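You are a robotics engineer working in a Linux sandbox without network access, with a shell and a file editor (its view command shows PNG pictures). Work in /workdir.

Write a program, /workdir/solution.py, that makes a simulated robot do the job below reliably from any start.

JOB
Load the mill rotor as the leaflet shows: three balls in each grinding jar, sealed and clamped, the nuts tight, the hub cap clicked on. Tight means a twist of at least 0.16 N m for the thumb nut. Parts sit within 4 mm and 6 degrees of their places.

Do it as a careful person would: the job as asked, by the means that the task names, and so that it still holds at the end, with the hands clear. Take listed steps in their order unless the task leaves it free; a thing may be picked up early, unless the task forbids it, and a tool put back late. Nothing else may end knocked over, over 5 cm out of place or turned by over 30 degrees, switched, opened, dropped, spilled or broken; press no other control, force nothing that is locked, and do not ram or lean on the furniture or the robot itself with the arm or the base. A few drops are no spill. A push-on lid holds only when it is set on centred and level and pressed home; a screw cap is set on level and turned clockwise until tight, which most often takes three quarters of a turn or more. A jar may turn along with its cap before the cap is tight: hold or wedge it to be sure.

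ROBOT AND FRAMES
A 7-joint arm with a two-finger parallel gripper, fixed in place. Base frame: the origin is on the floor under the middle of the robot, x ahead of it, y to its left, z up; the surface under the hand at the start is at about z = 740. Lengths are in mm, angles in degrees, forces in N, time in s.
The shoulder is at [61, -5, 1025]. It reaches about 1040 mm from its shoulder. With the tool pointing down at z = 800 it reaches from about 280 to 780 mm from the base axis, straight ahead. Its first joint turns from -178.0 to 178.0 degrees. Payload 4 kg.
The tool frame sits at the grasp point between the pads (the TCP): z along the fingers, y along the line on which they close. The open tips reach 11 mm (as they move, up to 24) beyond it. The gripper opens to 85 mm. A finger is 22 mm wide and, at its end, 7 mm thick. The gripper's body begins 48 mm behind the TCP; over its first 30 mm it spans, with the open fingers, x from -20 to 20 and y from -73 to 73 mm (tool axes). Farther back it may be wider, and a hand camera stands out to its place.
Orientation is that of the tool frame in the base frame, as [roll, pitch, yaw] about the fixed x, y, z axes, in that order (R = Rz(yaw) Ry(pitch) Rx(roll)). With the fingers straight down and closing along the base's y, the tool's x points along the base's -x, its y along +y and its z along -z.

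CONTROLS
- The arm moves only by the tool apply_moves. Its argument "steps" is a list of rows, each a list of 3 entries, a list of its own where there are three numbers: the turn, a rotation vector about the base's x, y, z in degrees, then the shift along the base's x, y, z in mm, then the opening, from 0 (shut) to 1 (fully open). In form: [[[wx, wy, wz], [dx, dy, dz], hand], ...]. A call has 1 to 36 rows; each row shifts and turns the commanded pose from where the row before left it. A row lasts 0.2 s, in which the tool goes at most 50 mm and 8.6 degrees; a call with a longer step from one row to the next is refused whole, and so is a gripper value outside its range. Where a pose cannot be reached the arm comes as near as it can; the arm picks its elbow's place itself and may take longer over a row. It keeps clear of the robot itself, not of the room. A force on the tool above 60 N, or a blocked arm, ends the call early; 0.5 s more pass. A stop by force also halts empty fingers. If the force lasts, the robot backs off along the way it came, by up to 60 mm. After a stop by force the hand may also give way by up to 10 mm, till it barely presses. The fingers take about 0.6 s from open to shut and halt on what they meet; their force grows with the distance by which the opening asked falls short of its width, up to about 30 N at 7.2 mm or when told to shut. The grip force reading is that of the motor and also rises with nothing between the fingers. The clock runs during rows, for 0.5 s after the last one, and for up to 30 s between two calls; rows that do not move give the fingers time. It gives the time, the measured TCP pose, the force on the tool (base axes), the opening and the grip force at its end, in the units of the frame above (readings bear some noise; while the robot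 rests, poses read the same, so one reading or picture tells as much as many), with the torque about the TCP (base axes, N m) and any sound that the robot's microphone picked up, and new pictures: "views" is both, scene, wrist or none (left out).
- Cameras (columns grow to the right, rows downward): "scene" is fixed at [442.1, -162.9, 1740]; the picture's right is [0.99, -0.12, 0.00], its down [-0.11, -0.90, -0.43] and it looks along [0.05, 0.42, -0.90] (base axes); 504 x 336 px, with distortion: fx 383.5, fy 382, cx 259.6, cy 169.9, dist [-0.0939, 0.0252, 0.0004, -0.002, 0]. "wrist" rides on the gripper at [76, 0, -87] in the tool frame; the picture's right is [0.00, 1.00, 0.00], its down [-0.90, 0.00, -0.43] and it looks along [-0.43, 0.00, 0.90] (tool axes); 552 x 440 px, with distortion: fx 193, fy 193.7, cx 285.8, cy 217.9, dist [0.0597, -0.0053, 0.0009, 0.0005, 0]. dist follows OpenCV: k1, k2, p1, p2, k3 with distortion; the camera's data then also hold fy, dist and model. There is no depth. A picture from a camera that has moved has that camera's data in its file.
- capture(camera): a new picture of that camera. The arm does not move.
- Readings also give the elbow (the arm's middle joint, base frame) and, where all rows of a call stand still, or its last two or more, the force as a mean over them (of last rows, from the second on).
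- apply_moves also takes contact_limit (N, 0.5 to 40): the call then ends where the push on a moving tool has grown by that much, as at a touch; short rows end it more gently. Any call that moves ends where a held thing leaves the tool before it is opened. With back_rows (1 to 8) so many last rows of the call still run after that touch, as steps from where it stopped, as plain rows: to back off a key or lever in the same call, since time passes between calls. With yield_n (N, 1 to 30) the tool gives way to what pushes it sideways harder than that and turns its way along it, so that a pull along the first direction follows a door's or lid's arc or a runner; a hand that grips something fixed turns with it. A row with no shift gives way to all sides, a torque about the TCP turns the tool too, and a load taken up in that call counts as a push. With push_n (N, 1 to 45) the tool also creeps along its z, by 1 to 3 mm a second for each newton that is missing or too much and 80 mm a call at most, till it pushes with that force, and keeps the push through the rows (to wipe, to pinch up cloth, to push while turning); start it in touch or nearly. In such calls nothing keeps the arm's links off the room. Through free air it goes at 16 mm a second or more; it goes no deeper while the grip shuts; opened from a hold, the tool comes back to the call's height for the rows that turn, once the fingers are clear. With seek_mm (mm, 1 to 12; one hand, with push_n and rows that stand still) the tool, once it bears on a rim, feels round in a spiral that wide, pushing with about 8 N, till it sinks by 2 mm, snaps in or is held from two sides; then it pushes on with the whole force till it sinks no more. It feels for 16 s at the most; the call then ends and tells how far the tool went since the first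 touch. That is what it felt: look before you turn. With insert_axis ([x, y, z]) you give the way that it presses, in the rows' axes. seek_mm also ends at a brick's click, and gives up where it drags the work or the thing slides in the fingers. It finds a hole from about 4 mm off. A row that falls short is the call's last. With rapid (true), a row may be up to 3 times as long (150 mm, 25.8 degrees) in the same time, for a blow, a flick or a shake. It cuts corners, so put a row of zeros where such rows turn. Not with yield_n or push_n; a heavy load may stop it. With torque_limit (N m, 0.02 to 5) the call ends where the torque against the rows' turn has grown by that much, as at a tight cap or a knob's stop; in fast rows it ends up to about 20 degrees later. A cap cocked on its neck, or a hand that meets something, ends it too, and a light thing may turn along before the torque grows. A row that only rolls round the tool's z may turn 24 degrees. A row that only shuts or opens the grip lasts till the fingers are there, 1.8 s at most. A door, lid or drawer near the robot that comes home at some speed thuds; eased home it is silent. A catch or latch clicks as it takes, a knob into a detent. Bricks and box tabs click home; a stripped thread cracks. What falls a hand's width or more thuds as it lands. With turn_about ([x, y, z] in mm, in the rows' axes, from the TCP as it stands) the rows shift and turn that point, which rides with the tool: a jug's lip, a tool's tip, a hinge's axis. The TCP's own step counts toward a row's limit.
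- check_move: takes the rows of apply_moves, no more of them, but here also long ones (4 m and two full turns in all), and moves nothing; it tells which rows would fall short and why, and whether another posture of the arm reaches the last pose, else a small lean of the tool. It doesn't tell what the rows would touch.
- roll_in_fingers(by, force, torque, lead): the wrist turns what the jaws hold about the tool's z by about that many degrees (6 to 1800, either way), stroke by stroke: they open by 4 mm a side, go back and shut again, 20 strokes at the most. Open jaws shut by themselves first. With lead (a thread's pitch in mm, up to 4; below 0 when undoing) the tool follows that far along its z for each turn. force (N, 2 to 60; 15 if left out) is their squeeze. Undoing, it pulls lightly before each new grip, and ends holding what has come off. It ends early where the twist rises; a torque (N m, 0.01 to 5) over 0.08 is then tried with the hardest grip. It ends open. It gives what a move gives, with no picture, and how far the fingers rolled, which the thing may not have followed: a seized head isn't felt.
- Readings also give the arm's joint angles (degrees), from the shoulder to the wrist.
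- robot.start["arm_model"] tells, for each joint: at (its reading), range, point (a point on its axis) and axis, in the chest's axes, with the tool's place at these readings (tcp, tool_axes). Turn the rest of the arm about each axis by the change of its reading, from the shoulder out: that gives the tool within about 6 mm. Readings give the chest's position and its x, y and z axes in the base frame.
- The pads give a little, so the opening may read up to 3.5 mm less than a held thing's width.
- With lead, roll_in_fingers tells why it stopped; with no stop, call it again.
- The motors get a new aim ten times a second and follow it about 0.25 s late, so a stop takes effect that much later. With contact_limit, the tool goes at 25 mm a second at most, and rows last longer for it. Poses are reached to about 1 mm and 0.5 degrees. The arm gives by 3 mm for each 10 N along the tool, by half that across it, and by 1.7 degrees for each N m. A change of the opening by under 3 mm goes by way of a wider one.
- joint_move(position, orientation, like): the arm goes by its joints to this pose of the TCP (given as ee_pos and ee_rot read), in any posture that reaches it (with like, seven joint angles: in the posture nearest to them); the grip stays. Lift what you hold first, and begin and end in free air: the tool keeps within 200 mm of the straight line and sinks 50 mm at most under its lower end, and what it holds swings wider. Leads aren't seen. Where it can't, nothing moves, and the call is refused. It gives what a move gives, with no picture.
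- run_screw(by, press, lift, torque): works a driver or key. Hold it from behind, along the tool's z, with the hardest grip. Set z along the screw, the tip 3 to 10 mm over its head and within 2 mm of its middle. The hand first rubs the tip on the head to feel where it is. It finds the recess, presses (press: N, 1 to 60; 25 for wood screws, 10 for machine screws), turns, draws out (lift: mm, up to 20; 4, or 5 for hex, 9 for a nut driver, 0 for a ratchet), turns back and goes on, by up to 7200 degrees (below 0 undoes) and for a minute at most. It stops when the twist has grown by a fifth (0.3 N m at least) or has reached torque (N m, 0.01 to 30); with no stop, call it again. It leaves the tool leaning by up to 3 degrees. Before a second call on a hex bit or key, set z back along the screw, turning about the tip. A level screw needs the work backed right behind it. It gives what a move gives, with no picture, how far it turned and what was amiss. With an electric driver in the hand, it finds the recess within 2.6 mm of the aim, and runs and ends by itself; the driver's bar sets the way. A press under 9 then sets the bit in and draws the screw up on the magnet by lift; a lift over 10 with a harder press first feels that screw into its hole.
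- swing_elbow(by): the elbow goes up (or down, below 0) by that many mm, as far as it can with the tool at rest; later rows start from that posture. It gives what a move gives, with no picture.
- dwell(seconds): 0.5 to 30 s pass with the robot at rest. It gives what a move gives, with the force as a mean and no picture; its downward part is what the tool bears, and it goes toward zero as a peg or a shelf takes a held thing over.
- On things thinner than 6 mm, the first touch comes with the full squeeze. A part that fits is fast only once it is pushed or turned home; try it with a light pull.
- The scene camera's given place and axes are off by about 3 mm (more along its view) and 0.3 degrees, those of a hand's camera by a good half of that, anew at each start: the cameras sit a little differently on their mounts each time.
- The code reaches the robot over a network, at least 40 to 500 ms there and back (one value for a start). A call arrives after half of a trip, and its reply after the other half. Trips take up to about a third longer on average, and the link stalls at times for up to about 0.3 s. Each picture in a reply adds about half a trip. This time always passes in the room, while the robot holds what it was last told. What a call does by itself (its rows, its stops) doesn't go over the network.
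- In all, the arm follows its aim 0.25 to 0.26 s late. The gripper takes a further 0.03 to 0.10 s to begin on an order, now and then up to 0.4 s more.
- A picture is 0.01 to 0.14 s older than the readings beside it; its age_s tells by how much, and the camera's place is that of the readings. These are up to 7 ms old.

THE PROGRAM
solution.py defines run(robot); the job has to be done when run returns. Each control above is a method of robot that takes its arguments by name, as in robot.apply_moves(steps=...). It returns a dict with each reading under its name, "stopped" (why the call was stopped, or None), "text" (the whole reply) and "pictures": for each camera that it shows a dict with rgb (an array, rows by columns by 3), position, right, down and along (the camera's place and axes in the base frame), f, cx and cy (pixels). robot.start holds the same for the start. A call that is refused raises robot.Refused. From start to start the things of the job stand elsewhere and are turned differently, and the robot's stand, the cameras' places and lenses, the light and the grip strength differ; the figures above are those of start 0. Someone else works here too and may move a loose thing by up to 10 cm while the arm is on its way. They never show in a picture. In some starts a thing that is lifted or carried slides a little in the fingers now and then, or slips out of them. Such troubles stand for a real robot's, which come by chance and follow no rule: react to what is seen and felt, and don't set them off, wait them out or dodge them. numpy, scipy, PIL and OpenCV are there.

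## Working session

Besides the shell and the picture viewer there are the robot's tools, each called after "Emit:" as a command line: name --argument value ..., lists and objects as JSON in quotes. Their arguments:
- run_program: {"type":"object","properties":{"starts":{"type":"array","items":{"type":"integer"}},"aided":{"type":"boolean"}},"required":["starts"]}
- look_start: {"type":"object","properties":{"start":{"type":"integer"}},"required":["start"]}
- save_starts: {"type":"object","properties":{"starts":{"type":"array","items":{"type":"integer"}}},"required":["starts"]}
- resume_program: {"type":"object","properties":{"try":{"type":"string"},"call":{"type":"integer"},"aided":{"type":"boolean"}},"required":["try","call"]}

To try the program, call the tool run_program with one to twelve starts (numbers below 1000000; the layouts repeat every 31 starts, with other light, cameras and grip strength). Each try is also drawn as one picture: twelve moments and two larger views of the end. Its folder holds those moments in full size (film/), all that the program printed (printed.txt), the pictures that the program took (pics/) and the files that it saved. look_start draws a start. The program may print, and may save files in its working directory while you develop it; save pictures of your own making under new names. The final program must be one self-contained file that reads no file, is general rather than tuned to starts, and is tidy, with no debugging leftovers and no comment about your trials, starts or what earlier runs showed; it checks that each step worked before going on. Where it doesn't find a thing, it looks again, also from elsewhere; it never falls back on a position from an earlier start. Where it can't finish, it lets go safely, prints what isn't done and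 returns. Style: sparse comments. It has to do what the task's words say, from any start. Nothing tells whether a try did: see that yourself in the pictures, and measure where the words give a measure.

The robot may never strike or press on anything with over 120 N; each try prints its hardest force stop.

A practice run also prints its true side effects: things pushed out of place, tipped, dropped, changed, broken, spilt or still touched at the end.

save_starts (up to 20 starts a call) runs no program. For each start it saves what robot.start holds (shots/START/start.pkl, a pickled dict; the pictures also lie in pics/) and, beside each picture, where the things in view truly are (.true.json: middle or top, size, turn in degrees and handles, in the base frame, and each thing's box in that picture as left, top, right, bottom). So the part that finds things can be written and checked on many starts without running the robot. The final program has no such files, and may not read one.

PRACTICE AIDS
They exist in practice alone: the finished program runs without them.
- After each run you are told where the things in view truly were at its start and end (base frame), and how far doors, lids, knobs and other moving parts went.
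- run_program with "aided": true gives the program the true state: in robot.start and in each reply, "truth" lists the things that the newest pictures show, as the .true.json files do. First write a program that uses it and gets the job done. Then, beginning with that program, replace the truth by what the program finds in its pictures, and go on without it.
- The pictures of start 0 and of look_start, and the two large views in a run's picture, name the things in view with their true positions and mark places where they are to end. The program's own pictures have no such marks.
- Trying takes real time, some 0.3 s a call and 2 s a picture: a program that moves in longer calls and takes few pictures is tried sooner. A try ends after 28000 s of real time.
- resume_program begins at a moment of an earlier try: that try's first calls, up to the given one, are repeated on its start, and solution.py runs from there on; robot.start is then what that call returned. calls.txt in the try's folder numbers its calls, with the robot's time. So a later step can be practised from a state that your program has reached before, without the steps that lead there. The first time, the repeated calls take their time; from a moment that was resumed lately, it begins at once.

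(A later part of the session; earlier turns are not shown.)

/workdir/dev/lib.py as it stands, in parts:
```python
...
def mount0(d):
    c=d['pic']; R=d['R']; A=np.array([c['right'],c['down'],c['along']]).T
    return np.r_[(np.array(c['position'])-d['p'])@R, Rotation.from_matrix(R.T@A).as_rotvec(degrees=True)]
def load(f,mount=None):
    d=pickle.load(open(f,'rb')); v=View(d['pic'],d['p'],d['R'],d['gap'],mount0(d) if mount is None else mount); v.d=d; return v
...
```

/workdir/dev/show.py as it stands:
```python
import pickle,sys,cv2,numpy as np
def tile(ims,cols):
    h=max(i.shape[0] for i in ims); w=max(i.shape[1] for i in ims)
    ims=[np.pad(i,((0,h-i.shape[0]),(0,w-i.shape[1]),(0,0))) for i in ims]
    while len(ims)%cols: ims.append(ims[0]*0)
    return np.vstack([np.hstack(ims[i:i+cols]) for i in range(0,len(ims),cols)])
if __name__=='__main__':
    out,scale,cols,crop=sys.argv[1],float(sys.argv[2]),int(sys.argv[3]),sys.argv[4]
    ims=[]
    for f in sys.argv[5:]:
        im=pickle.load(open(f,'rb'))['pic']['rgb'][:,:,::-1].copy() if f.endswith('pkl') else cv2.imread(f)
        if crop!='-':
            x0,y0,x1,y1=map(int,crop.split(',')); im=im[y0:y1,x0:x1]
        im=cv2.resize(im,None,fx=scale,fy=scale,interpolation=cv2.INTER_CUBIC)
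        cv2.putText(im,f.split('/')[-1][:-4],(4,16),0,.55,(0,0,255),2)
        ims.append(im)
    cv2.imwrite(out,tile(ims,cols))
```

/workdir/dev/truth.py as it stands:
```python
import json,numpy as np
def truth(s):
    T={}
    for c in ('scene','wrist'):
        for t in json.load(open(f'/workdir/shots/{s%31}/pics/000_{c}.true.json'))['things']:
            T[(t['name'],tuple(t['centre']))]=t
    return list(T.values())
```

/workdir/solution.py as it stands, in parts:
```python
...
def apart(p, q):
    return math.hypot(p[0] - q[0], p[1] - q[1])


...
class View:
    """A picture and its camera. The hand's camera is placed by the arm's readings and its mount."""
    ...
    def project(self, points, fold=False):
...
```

View /workdir/v/a.png

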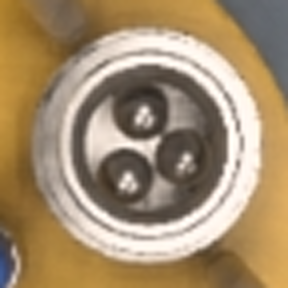

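Emit:
run_program --starts '[92,93,94,95,96,97,98,99,100,101]'

```text
start 92: the program ran to its end; ended at 1047 s after 443 calls; force stops 0; side effects: none; picture: runs/039_start92/film.png
truly, at the start (base frame, mm): mill rotor middle [622.0, 230.0, 798.0], turned 47.0 degrees; grinding jar middle [545.0, 396.0, 767.0], turned -165.0 degrees; grinding ball middle [450.0, 245.0, 748.0], turned 49.0 degrees; seal ring middle [305.0, 306.0, 758.0], turned 41.0 degrees; grinding jar lid middle [471.0, 304.0, 751.0], turned -51.0 degrees; clamp bar middle [696.0, 87.0, 746.0], turned -44.0 degrees; grinding jar middle [436.0, 450.0, 767.0], turned -146.0 degrees; grinding ball middle [415.0, 83.0, 748.0], turned 10.0 degrees; grinding ball middle [247.0, 265.0, 748.0], turned -13.0 degrees; grinding ball middle [445.0, 58.0, 748.0], turned -135.0 degrees; seal ring middle [359.0, 245.0, 758.0], turned 41.0 degrees; grinding jar lid middle [377.0, 363.0, 751.0], turned -16.0 degrees; clamp bar middle [745.0, 63.0, 746.0], turned 144.0 degrees; hub cap middle [598.0, 53.0, 749.0], turned 39.0 degrees; thumb nut middle [546.0, -23.0, 748.0], turned 102.0 degrees; thumb nut middle [627.0, -13.0, 748.0], turned -72.0 degrees
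truly, at the end (base frame, mm): mill rotor middle [622.0, 230.0, 798.0], turned 47.0 degrees; grinding jar middle [584.0, 187.0, 791.0], turned 160.0 degrees; seal ring middle [584.0, 188.0, 810.0], turned 9.0 degrees; grinding jar lid middle [661.0, 271.0, 824.0], turned -50.0 degrees; clamp bar middle [583.0, 187.0, 841.0], turned -132.0 degrees; grinding jar middle [661.0, 272.0, 791.0], turned -121.0 degrees; seal ring middle [661.0, 271.0, 810.0], turned 41.0 degrees; grinding jar lid middle [584.0, 187.0, 824.0], turned -15.0 degrees; clamp bar middle [662.0, 272.0, 841.0], turned -133.0 degrees; hub cap middle [622.0, 230.0, 789.0], turned 40.0 degrees; thumb nut middle [630.0, 302.0, 856.0], turned 141.0 degrees; thumb nut middle [551.0, 216.0, 856.0], turned 130.0 degrees; thumb nut middle [614.0, 158.0, 856.0], turned 23.0 degrees; thumb nut middle [693.0, 243.0, 856.0], turned 29.0 degrees; leaflet middle [752.0, 411.0, 873.0], turned -46.0 degrees; large crucible middle [830.0, 48.0, 760.0], turned 45.0 degrees
Trying again: stopped in row 10: the held thing left the tool; the commanded pose is now the measured one
The rotor is loaded.

start 93: the program ran to its end; ended at 900 s after 406 calls; force stops 0; side effects: none; picture: runs/039_start93/film.png
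truly, at the start (base frame, mm): mill rotor middle [604.0, 254.0, 798.0], turned -45.0 degrees; grinding jar middle [502.0, 368.0, 767.0], turned -32.0 degrees; grinding ball middle [462.0, 182.0, 756.0], turned 24.0 degrees; grinding ball middle [627.0, -37.0, 748.0], turned -100.0 degrees; grinding ball middle [396.0, 170.0, 748.0], turned 114.0 degrees; seal ring middle [318.0, 293.0, 758.0], turned 45.0 degrees; grinding jar lid middle [427.0, 421.0, 751.0], turned 151.0 degrees; clamp bar middle [773.0, 158.0, 746.0], turned -42.0 degrees; grinding jar middle [476.0, 488.0, 767.0], turned 153.0 degrees; grinding ball middle [275.0, 240.0, 748.0], turned -86.0 degrees; grinding ball middle [375.0, 124.0, 748.0], turned 78.0 degrees; grinding ball middle [698.0, 73.0, 748.0], turned 172.0 degrees; seal ring middle [376.0, 236.0, 758.0], turned 45.0 degrees; grinding jar lid middle [429.0, 299.0, 751.0], turned -60.0 degrees; clamp bar middle [835.0, 127.0, 746.0], turned -39.0 degrees; hub cap middle [536.0, -2.0, 749.0], turned -54.0 degrees
truly, at the end (base frame, mm): mill rotor middle [604.0, 254.0, 798.0], turned -45.0 degrees; grinding jar middle [646.0, 213.0, 791.0], turned -32.0 degrees; seal ring middle [563.0, 294.0, 810.0], turned 47.0 degrees; grinding jar lid middle [564.0, 295.0, 824.0], turned 153.0 degrees; clamp bar middle [645.0, 213.0, 841.0], turned -45.0 degrees; grinding jar middle [563.0, 294.0, 791.0], turned 154.0 degrees; seal ring middle [645.0, 213.0, 810.0], turned 44.0 degrees; grinding jar lid middle [646.0, 214.0, 824.0], turned -58.0 degrees; clamp bar middle [563.0, 295.0, 841.0], turned -45.0 degrees; hub cap middle [604.0, 254.0, 789.0], turned -59.0 degrees; thumb nut middle [532.0, 264.0, 856.0], turned -73.0 degrees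; thumb nut middle [615.0, 182.0, 856.0], turned 135.0 degrees; thumb nut middle [675.0, 244.0, 856.0], turned -117.0 degrees; thumb nut middle [593.0, 325.0, 856.0], turned -14.0 degrees; leaflet middle [765.0, 414.0, 873.0], turned -45.0 degrees; ball rest middle [472.0, 122.0, 744.0], turned -45.0 degrees
The rotor is loaded.

start 94: the program ran to its end; ended at 1296 s after 551 calls; force stops 0; side effects: none; picture: runs/039_start94/film.png
truly, at the start (base frame, mm): mill rotor middle [695.0, 294.0, 798.0], turned -43.0 degrees; grinding jar middle [583.0, 480.0, 767.0], turned -45.0 degrees; grinding ball middle [574.0, 105.0, 748.0], turned 163.0 degrees; grinding ball middle [395.0, 251.0, 748.0], turned 132.0 degrees; grinding ball middle [344.0, 292.0, 748.0], turned -14.0 degrees; seal ring middle [377.0, 368.0, 758.0], turned 41.0 degrees; grinding jar lid middle [541.0, 407.0, 751.0], turned 34.0 degrees; clamp bar middle [840.0, 235.0, 746.0], turned -44.0 degrees; grinding jar middle [553.0, 564.0, 767.0], turned 141.0 degrees; grinding ball middle [559.0, 339.0, 748.0], turned -52.0 degrees; grinding ball middle [458.0, 239.0, 748.0], turned -116.0 degrees; grinding ball middle [630.0, 136.0, 748.0], turned 92.0 degrees; seal ring middle [431.0, 306.0, 758.0], turned 41.0 degrees; grinding jar lid middle [445.0, 441.0, 751.0], turned 54.0 degrees; clamp bar middle [879.0, 191.0, 746.0], turned -28.0 degrees; hub cap middle [788.0, 84.0, 749.0], turned -106.0 degrees
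truly, at the end (base frame, mm): mill rotor middle [695.0, 294.0, 798.0], turned -43.0 degrees; grinding jar middle [738.0, 255.0, 791.0], turned 8.0 degrees; seal ring middle [652.0, 333.0, 810.0], turned 41.0 degrees; grinding jar lid middle [738.0, 255.0, 824.0], turned 35.0 degrees; clamp bar middle [737.0, 256.0, 841.0], turned -43.0 degrees; grinding jar middle [652.0, 334.0, 791.0], turned 126.0 degrees; seal ring middle [738.0, 255.0, 810.0], turned 44.0 degrees; grinding jar lid middle [653.0, 333.0, 824.0], turned 59.0 degrees; clamp bar middle [652.0, 334.0, 841.0], turned -43.0 degrees; hub cap middle [695.0, 294.0, 789.0], turned -107.0 degrees; thumb nut middle [766.0, 286.0, 856.0], turned -44.0 degrees; thumb nut middle [707.0, 223.0, 856.0], turned -137.0 degrees; thumb nut middle [682.0, 365.0, 856.0], turned 133.0 degrees; thumb nut middle [623.0, 303.0, 856.0], turned 149.0 degrees; leaflet middle [836.0, 485.0, 873.0], turned -45.0 degrees; ball rest middle [543.0, 192.0, 744.0], turned -45.0 degrees
Trying again: stopped in row 7: the held thing left the tool; the commanded pose is now the measured one
The rotor is loaded.

start 95: the program ran to its end; ended at 1014 s after 465 calls; force stops 0; side effects: none; picture: runs/039_start95/film.png
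truly, at the start (base frame, mm): mill rotor middle [664.0, 195.0, 798.0], turned -42.0 degrees; grinding jar middle [590.0, 332.0, 767.0], turned -134.0 degrees; grinding ball middle [572.0, -6.0, 756.0], turned -111.0 degrees; grinding ball middle [685.0, -62.0, 748.0], turned 16.0 degrees; grinding ball middle [671.0, -115.0, 748.0], turned 17.0 degrees; seal ring middle [364.0, 227.0, 758.0], turned 59.0 degrees; grinding jar lid middle [520.0, 277.0, 751.0], turned -46.0 degrees; clamp bar middle [733.0, 47.0, 746.0], turned -65.0 degrees; grinding jar middle [542.0, 384.0, 767.0], turned -44.0 degrees; grinding ball middle [295.0, 195.0, 748.0], turned 61.0 degrees; grinding ball middle [473.0, 382.0, 748.0], turned -139.0 degrees; grinding ball middle [805.0, 124.0, 748.0], turned 103.0 degrees; seal ring middle [435.0, 185.0, 758.0], turned 59.0 degrees; grinding jar lid middle [441.0, 319.0, 751.0], turned 37.0 degrees; clamp bar middle [839.0, 23.0, 746.0], turned 126.0 degrees; hub cap middle [452.0, 46.0, 749.0], turned -129.0 degrees
truly, at the end (base frame, mm): mill rotor middle [664.0, 195.0, 798.0], turned -42.0 degrees; grinding jar middle [620.0, 234.0, 791.0], turned -133.0 degrees; seal ring middle [707.0, 156.0, 810.0], turned 61.0 degrees; grinding jar lid middle [619.0, 235.0, 824.0], turned -45.0 degrees; clamp bar middle [708.0, 156.0, 841.0], turned -42.0 degrees; grinding jar middle [707.0, 156.0, 791.0], turned -58.0 degrees; seal ring middle [621.0, 234.0, 810.0], turned 61.0 degrees; grinding jar lid middle [707.0, 156.0, 824.0], turned 36.0 degrees; clamp bar middle [621.0, 234.0, 841.0], turned 138.0 degrees; hub cap middle [664.0, 195.0, 789.0], turned -129.0 degrees; thumb nut middle [736.0, 188.0, 856.0], turned 151.0 degrees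; thumb nut middle [650.0, 265.0, 856.0], turned -143.0 degrees; thumb nut middle [592.0, 201.0, 856.0], turned 48.0 degrees; thumb nut middle [679.0, 124.0, 856.0], turned 13.0 degrees; leaflet middle [836.0, 343.0, 873.0], turned -45.0 degrees; ball rest middle [547.0, 53.0, 744.0], turned -48.0 degrees
The rotor is loaded.

start 96: the program ran to its end; ended at 1086 s after 443 calls; force stops 0; side effects: none; picture: runs/039_start96/film.png
truly, at the start (base frame, mm): mill rotor middle [522.0, 312.0, 798.0], turned -45.0 degrees; grinding jar middle [475.0, 498.0, 767.0], turned -65.0 degrees; grinding ball middle [528.0, -48.0, 748.0], turned -143.0 degrees; seal ring middle [249.0, 361.0, 758.0], turned 43.0 degrees; grinding jar lid middle [390.0, 416.0, 751.0], turned 65.0 degrees; clamp bar middle [675.0, 227.0, 746.0], turned -14.0 degrees; grinding jar middle [423.0, 587.0, 767.0], turned 51.0 degrees; grinding ball middle [256.0, 260.0, 748.0], turned 96.0 degrees; grinding ball middle [184.0, 333.0, 748.0], turned 1.0 degrees; grinding ball middle [212.0, 300.0, 748.0], turned 15.0 degrees; seal ring middle [305.0, 301.0, 758.0], turned 43.0 degrees; grinding jar lid middle [319.0, 461.0, 751.0], turned -121.0 degrees; clamp bar middle [722.0, 156.0, 746.0], turned -46.0 degrees; hub cap middle [602.0, 111.0, 749.0], turned 6.0 degrees; thumb nut middle [811.0, 245.0, 748.0], turned 135.0 degrees; thumb nut middle [516.0, 81.0, 748.0], turned 19.0 degrees
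truly, at the end (base frame, mm): mill rotor middle [522.0, 313.0, 798.0], turned -45.0 degrees; seal ring middle [480.0, 353.0, 810.0], turned 40.0 degrees; grinding jar lid middle [481.0, 354.0, 824.0], turned 64.0 degrees; clamp bar middle [563.0, 272.0, 841.0], turned -45.0 degrees; grinding jar middle [481.0, 354.0, 791.0], turned 77.0 degrees; grinding jar lid middle [563.0, 272.0, 824.0], turned -123.0 degrees; clamp bar middle [482.0, 354.0, 841.0], turned -46.0 degrees; hub cap middle [522.0, 313.0, 789.0], turned 4.0 degrees; thumb nut middle [512.0, 384.0, 856.0], turned -91.0 degrees; thumb nut middle [593.0, 302.0, 856.0], turned 64.0 degrees; thumb nut middle [451.0, 323.0, 856.0], turned -77.0 degrees; thumb nut middle [533.0, 241.0, 856.0], turned -152.0 degrees; leaflet middle [694.0, 485.0, 873.0], turned -45.0 degrees; ball rest middle [402.0, 192.0, 744.0], turned -45.0 degrees; seal rest middle [277.0, 331.0, 750.0], turned -47.0 degrees; large crucible middle [759.0, 119.0, 760.0], turned 45.0 degrees
Trying again: the clamp bar has slipped
Trying again: stopped in row 2: the held thing left the tool; the commanded pose is now the measured one
The rotor is loaded.

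start 97: the program ran to its end; ended at 1179 s after 477 calls; force stops 0; side effects: none; picture: runs/039_start97/film.png
truly, at the start (base frame, mm): mill rotor middle [627.0, 349.0, 798.0], turned -47.0 degrees; grinding jar middle [527.0, 520.0, 767.0], turned 34.0 degrees; grinding ball middle [304.0, 328.0, 748.0], turned 138.0 degrees; grinding ball middle [561.0, 193.0, 756.0], turned -21.0 degrees; grinding ball middle [539.0, 105.0, 748.0], turned -128.0 degrees; seal ring middle [336.0, 421.0, 758.0], turned 37.0 degrees; grinding jar lid middle [468.0, 413.0, 751.0], turned 42.0 degrees; clamp bar middle [786.0, 237.0, 746.0], turned -46.0 degrees; grinding jar middle [414.0, 482.0, 767.0], turned -145.0 degrees; grinding ball middle [697.0, 213.0, 748.0], turned -116.0 degrees; grinding ball middle [429.0, 293.0, 748.0], turned 164.0 degrees; grinding ball middle [507.0, 122.0, 748.0], turned 24.0 degrees; seal ring middle [385.0, 356.0, 758.0], turned 37.0 degrees; grinding jar lid middle [455.0, 604.0, 751.0], turned 109.0 degrees; clamp bar middle [863.0, 216.0, 746.0], turned -45.0 degrees; hub cap middle [665.0, 173.0, 749.0], turned 146.0 degrees
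truly, at the end (base frame, mm): mill rotor middle [626.0, 349.0, 798.0], turned -46.0 degrees; grinding jar middle [667.0, 307.0, 791.0], turned 10.0 degrees; seal ring middle [666.0, 307.0, 810.0], turned 37.0 degrees; grinding jar lid middle [666.0, 307.0, 824.0], turned 46.0 degrees; clamp bar middle [666.0, 307.0, 841.0], turned -46.0 degrees; grinding jar middle [586.0, 391.0, 791.0], turned -147.0 degrees; seal ring middle [587.0, 390.0, 810.0], turned 36.0 degrees; grinding jar lid middle [586.0, 390.0, 824.0], turned 109.0 degrees; clamp bar middle [586.0, 391.0, 841.0], turned -46.0 degrees; hub cap middle [626.0, 349.0, 789.0], turned 148.0 degrees; thumb nut middle [635.0, 278.0, 856.0], turned -155.0 degrees; thumb nut middle [697.0, 337.0, 856.0], turned 18.0 degrees; thumb nut middle [555.0, 361.0, 856.0], turned 109.0 degrees; thumb nut middle [617.0, 421.0, 856.0], turned 146.0 degrees; leaflet middle [783.0, 534.0, 873.0], turned -45.0 degrees; ball rest middle [508.0, 228.0, 744.0], turned -45.0 degrees
The rotor is loaded.

start 98: the program ran to its end; ended at 1233 s after 487 calls; force stops 0; side effects: none; picture: runs/039_start98/film.png
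truly, at the start (base frame, mm): mill rotor middle [592.0, -178.0, 798.0], turned -134.0 degrees; grinding jar middle [559.0, 123.0, 767.0], turned 41.0 degrees; grinding ball middle [381.0, -203.0, 748.0], turned -125.0 degrees; grinding ball middle [432.0, -222.0, 748.0], turned 15.0 degrees; grinding ball middle [516.0, 58.0, 748.0], turned 168.0 degrees; seal ring middle [660.0, 116.0, 758.0], turned -45.0 degrees; grinding jar lid middle [689.0, -30.0, 751.0], turned -39.0 degrees; clamp bar middle [498.0, -277.0, 746.0], turned -143.0 degrees; grinding jar middle [728.0, 39.0, 767.0], turned -48.0 degrees; grinding ball middle [641.0, 12.0, 748.0], turned 46.0 degrees; grinding ball middle [546.0, -21.0, 748.0], turned -86.0 degrees; grinding ball middle [496.0, -92.0, 756.0], turned -72.0 degrees; seal ring middle [602.0, 58.0, 758.0], turned -45.0 degrees; grinding jar lid middle [775.0, -63.0, 751.0], turned -14.0 degrees; clamp bar middle [434.0, -329.0, 746.0], turned -139.0 degrees; hub cap middle [356.0, -175.0, 749.0], turned -134.0 degrees
truly, at the end (base frame, mm): mill rotor middle [592.0, -178.0, 798.0], turned -134.0 degrees; grinding jar middle [632.0, -135.0, 791.0], turned 41.0 degrees; seal ring middle [552.0, -219.0, 810.0], turned -45.0 degrees; grinding jar lid middle [553.0, -220.0, 824.0], turned -45.0 degrees; clamp bar middle [631.0, -136.0, 841.0], turned -134.0 degrees; grinding jar middle [552.0, -220.0, 791.0], turned -55.0 degrees; seal ring middle [631.0, -136.0, 810.0], turned -44.0 degrees; grinding jar lid middle [632.0, -136.0, 824.0], turned -13.0 degrees; clamp bar middle [554.0, -220.0, 841.0], turned -134.0 degrees; hub cap middle [592.0, -178.0, 789.0], turned -133.0 degrees; thumb nut middle [583.0, -249.0, 856.0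], turned 54.0 degrees; thumb nut middle [663.0, -166.0, 856.0], turned -87.0 degrees; thumb nut middle [601.0, -106.0, 856.0], turned 38.0 degrees; thumb nut middle [521.0, -190.0, 856.0], turned 76.0 degrees; leaflet middle [738.0, -348.0, 873.0], turned -134.0 degrees; ball rest middle [456.0, -79.0, 744.0], turned -130.0 degrees
Trying again: stopped in row 10: the held thing left the tool; the commanded pose is now the measured one
Trying again: the thumb nut has shifted in the fingers
The rotor is loaded.

start 99: the program ran to its end; ended at 1043 s after 429 calls; force stops 0; side effects: none; picture: runs/039_start99/film.png
truly, at the start (base frame, mm): mill rotor middle [616.0, 217.0, 798.0], turned -42.0 degrees; grinding jar middle [535.0, 349.0, 767.0], turned 36.0 degrees; grinding ball middle [580.0, 39.0, 748.0], turned 47.0 degrees; grinding ball middle [544.0, -23.0, 748.0], turned -31.0 degrees; grinding ball middle [342.0, 315.0, 748.0], turned 87.0 degrees; seal ring middle [299.0, 249.0, 758.0], turned 47.0 degrees; grinding jar lid middle [480.0, 291.0, 751.0], turned 45.0 degrees; clamp bar middle [730.0, 90.0, 746.0], turned 98.0 degrees; grinding jar middle [443.0, 389.0, 767.0], turned 92.0 degrees; grinding ball middle [598.0, 382.0, 748.0], turned -142.0 degrees; grinding ball middle [640.0, -112.0, 748.0], turned -66.0 degrees; grinding ball middle [422.0, 226.0, 748.0], turned -91.0 degrees; seal ring middle [359.0, 193.0, 758.0], turned 47.0 degrees; grinding jar lid middle [568.0, 552.0, 751.0], turned 73.0 degrees; clamp bar middle [828.0, 142.0, 746.0], turned 60.0 degrees; hub cap middle [443.0, 172.0, 749.0], turned -8.0 degrees
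truly, at the end (base frame, mm): mill rotor middle [616.0, 217.0, 798.0], turned -42.0 degrees; grinding jar middle [660.0, 177.0, 791.0], turned 47.0 degrees; seal ring middle [574.0, 257.0, 810.0], turned 47.0 degrees; grinding jar lid middle [659.0, 178.0, 824.0], turned 47.0 degrees; clamp bar middle [659.0, 178.0, 841.0], turned 138.0 degrees; grinding jar middle [573.0, 256.0, 791.0], turned 93.0 degrees; seal ring middle [660.0, 178.0, 810.0], turned 46.0 degrees; grinding jar lid middle [574.0, 255.0, 824.0], turned 125.0 degrees; clamp bar middle [574.0, 256.0, 841.0], turned 138.0 degrees; hub cap middle [616.0, 217.0, 789.0], turned -6.0 degrees; thumb nut middle [544.0, 224.0, 856.0], turned 151.0 degrees; thumb nut middle [630.0, 146.0, 856.0], turned 52.0 degrees; thumb nut middle [688.0, 210.0, 856.0], turned 164.0 degrees; thumb nut middle [602.0, 287.0, 856.0], turned -37.0 degrees; leaflet middle [800.0, 379.0, 873.0], turned -45.0 degrees; ball rest middle [508.0, 86.0, 744.0], turned -45.0 degrees
Trying again: the lid is not where it was seen
The rotor is loaded.

start 100: the program ran to its end; ended at 1048 s after 444 calls; force stops 0; side effects: none; picture: runs/039_start100/film.png
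truly, at the start (base frame, mm): mill rotor middle [653.0, 249.0, 798.0], turned -45.0 degrees; grinding jar middle [548.0, 396.0, 767.0], turned 39.0 degrees; grinding ball middle [365.0, 245.0, 748.0], turned 52.0 degrees; grinding ball middle [731.0, -18.0, 748.0], turned -120.0 degrees; grinding ball middle [710.0, 38.0, 748.0], turned 78.0 degrees; seal ring middle [384.0, 318.0, 758.0], turned 49.0 degrees; grinding jar lid middle [512.0, 313.0, 751.0], turned 47.0 degrees; clamp bar middle [810.0, 156.0, 746.0], turned -9.0 degrees; grinding jar middle [569.0, 477.0, 767.0], turned 44.0 degrees; grinding ball middle [326.0, 272.0, 748.0], turned 52.0 degrees; grinding ball middle [479.0, 364.0, 748.0], turned -39.0 degrees; grinding ball middle [441.0, 150.0, 748.0], turned 101.0 degrees; seal ring middle [446.0, 264.0, 758.0], turned 49.0 degrees; grinding jar lid middle [435.0, 415.0, 751.0], turned -125.0 degrees; clamp bar middle [869.0, 97.0, 746.0], turned -52.0 degrees; hub cap middle [414.0, 189.0, 749.0], turned 51.0 degrees
truly, at the end (base frame, mm): mill rotor middle [653.0, 249.0, 798.0], turned -45.0 degrees; grinding jar middle [613.0, 290.0, 791.0], turned 63.0 degrees; seal ring middle [613.0, 289.0, 810.0], turned 46.0 degrees; grinding jar lid middle [613.0, 289.0, 824.0], turned 45.0 degrees; clamp bar middle [695.0, 208.0, 841.0], turned -44.0 degrees; grinding jar middle [695.0, 208.0, 791.0], turned 39.0 degrees; seal ring middle [695.0, 208.0, 810.0], turned 47.0 degrees; grinding jar lid middle [694.0, 208.0, 824.0], turned -125.0 degrees; clamp bar middle [612.0, 290.0, 841.0], turned -45.0 degrees; hub cap middle [653.0, 249.0, 789.0], turned 51.0 degrees; thumb nut middle [643.0, 320.0, 856.0], turned 36.0 degrees; thumb nut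 middle [725.0, 238.0, 856.0], turned 111.0 degrees; thumb nut middle [664.0, 177.0, 856.0], turned 110.0 degrees; thumb nut middle [582.0, 259.0, 856.0], turned -2.0 degrees; leaflet middle [836.0, 414.0, 873.0], turned -45.0 degrees; ball rest middle [543.0, 122.0, 744.0], turned -45.0 degrees
Trying again: the jar is not where it was seen
The rotor is loaded.

start 101: the program ran to its end; ended at 1067 s after 441 calls; force stops 0; side effects: none; picture: runs/039_start101/film.png
truly, at the start (base frame, mm): mill rotor middle [629.0, 271.0, 798.0], turned -46.0 degrees; grinding jar middle [532.0, 411.0, 767.0], turned 48.0 degrees; grinding ball middle [441.0, 236.0, 748.0], turned 148.0 degrees; grinding ball middle [684.0, 99.0, 748.0], turned -180.0 degrees; seal ring middle [331.0, 332.0, 758.0], turned 57.0 degrees; grinding jar lid middle [475.0, 347.0, 751.0], turned 39.0 degrees; clamp bar middle [810.0, 192.0, 746.0], turned -54.0 degrees; grinding jar middle [484.0, 499.0, 767.0], turned -172.0 degrees; grinding ball middle [400.0, 194.0, 748.0], turned 64.0 degrees; grinding ball middle [668.0, -20.0, 748.0], turned -131.0 degrees; grinding ball middle [511.0, 197.0, 756.0], turned 113.0 degrees; seal ring middle [400.0, 287.0, 758.0], turned 57.0 degrees; grinding jar lid middle [412.0, 418.0, 751.0], turned 130.0 degrees; clamp bar middle [853.0, 144.0, 746.0], turned -39.0 degrees; hub cap middle [563.0, 57.0, 749.0], turned -173.0 degrees; thumb nut middle [615.0, 34.0, 748.0], turned 171.0 degrees
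truly, at the end (base frame, mm): mill rotor middle [629.0, 271.0, 798.0], turned -46.0 degrees; grinding jar middle [670.0, 231.0, 791.0], turned 73.0 degrees; seal ring middle [669.0, 230.0, 810.0], turned 57.0 degrees; grinding jar lid middle [589.0, 312.0, 824.0], turned 40.0 degrees; clamp bar middle [669.0, 230.0, 841.0], turned -45.0 degrees; grinding jar middle [588.0, 312.0, 791.0], turned -177.0 degrees; seal ring middle [589.0, 311.0, 810.0], turned 57.0 degrees; grinding jar lid middle [670.0, 231.0, 824.0], turned 130.0 degrees; clamp bar middle [588.0, 313.0, 841.0], turned -45.0 degrees; hub cap middle [629.0, 271.0, 789.0], turned -174.0 degrees; thumb nut middle [557.0, 282.0, 856.0], turned -158.0 degrees; thumb nut middle [638.0, 199.0, 856.0], turned -141.0 degrees; thumb nut middle [700.0, 260.0, 856.0], turned 87.0 degrees; thumb nut middle [619.0, 343.0, 856.0], turned 51.0 degrees; leaflet middle [800.0, 449.0, 873.0], turned -45.0 degrees; ball rest middle [508.0, 157.0, 744.0], turned -45.0 degrees
Trying again: the fingers do not get round the jar
The rotor is loaded.
```

```bash
cd /workdir/dev; cat > t59.py <<'E'
from lib import *
import json
J={92:[(584,187),(661,272)],93:[(646,213),(563,294)],94:[(738,255),(652,334)],95:[(620,234),(707,156)],96:[(481,354),(563,272)],97:[(667,307),(586,391)],98:[(632,-135),(552,-220)],99:[(660,177),(573,256)],100:[(613,290),(695,208)],101:[(670,231),(588,312)]}
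ims=[]
def crop(f,p,pt,h,t):
    p['rgb']=cv2.imread(f[:-5]+'.png'); u,v=View(p).project(np.array([pt],float))[0].round().astype(int)
    if not(h<u<552-h and h<v<300): return None
    im=cv2.resize(p['rgb'][v-h:v+h,u-h:u+h],(220,220),interpolation=cv2.INTER_CUBIC); cv2.putText(im,t,(4,20),0,.6,(0,255,0),2); return im
for s,js in J.items():
    P=[(f,json.load(open(f))) for f in sorted(glob.glob(f'/workdir/runs/039_start{s}/pics/*_wrist.json'))]
    for j in js:
        f,p=[(f,p) for f,p in P if apart(p['position'],j)<3 and abs(p['along'][2]+math.cos(math.radians(9.5)))<.005][0]
        ims.append(crop(f,p,[*j,790],36,str(s)))
P=[(f,json.load(open(f))) for f in sorted(glob.glob('/workdir/runs/039_start96/pics/*_wrist.json'))]
ex=[crop(f,p,(563,272,815),55,'96:'+os.path.basename(f)[:3]) for f,p in P if math.dist(p['position'],(563,272,815))<200 and 160<int(os.path.basename(f)[:3])]
ex=[e for e in ex if e is not None][:8]; ims+=ex
while len(ims)%7: ims.append(0*ims[0])
cv2.imwrite('/workdir/v/a.png',np.vstack([np.hstack(ims[i:i+7]) for i in range(0,len(ims),7)]))
E
python3 t59.py; cmp ../solution.py final_v8.py && echo same; cat ../runs/039_start101/printed.txt
```

```text
same
Trying again: the fingers do not get round the jar
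The rotor is loaded.
Traceback (most recent call last):
  File "/workdir/dev/t59.py", line 12, in <module>
    f,p=[(f,p) for f,p in P if apart(p['position'],j)<3 and abs(p['along'][2]+math.cos(math.radians(9.5)))<.005][0]
        ~~~~~~~~~~~~~~~~~~~~~~~~~~~~~~~~~~~~~~~~~~~~~~~~~~~~~~~~~~~~~~~~~~~~~~~~~~~~~~~~~~~~~~~~~~~~~~~~~~~~~~~~^^^
IndexError: list index out of range
```

View /workdir/v/a.png

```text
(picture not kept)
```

```bash
cd /workdir/dev; sed -i "s/apart(p\['position'\],j)<3/apart(p['position'],j)<7/; s/)<.005\]/)<.01]/" t59.py; python3 t59.py && echo ok
```

```text
ok
```

View /workdir/v/a.png

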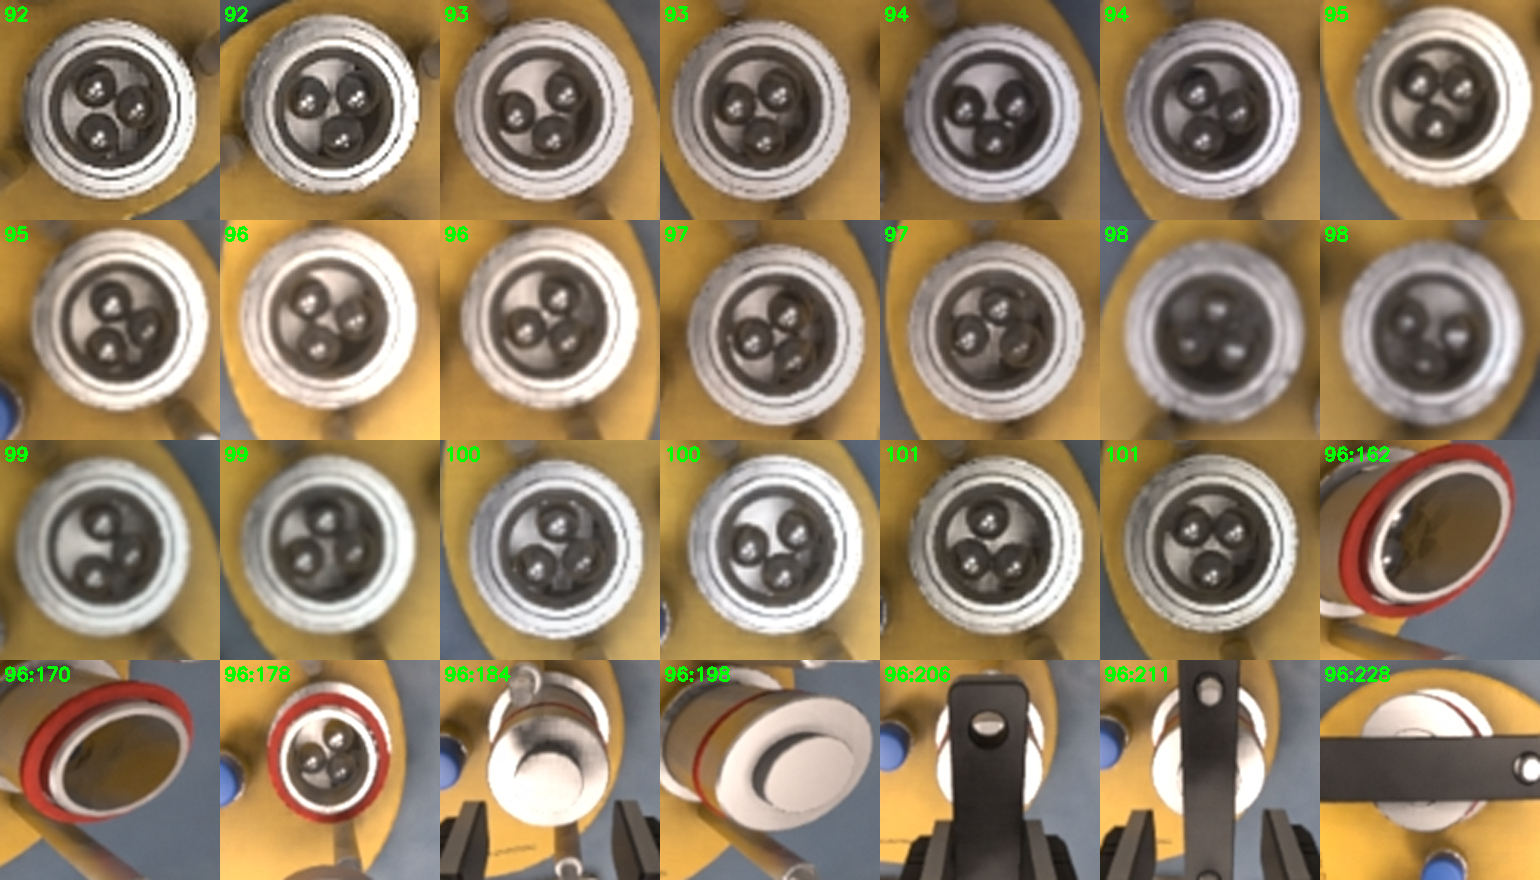

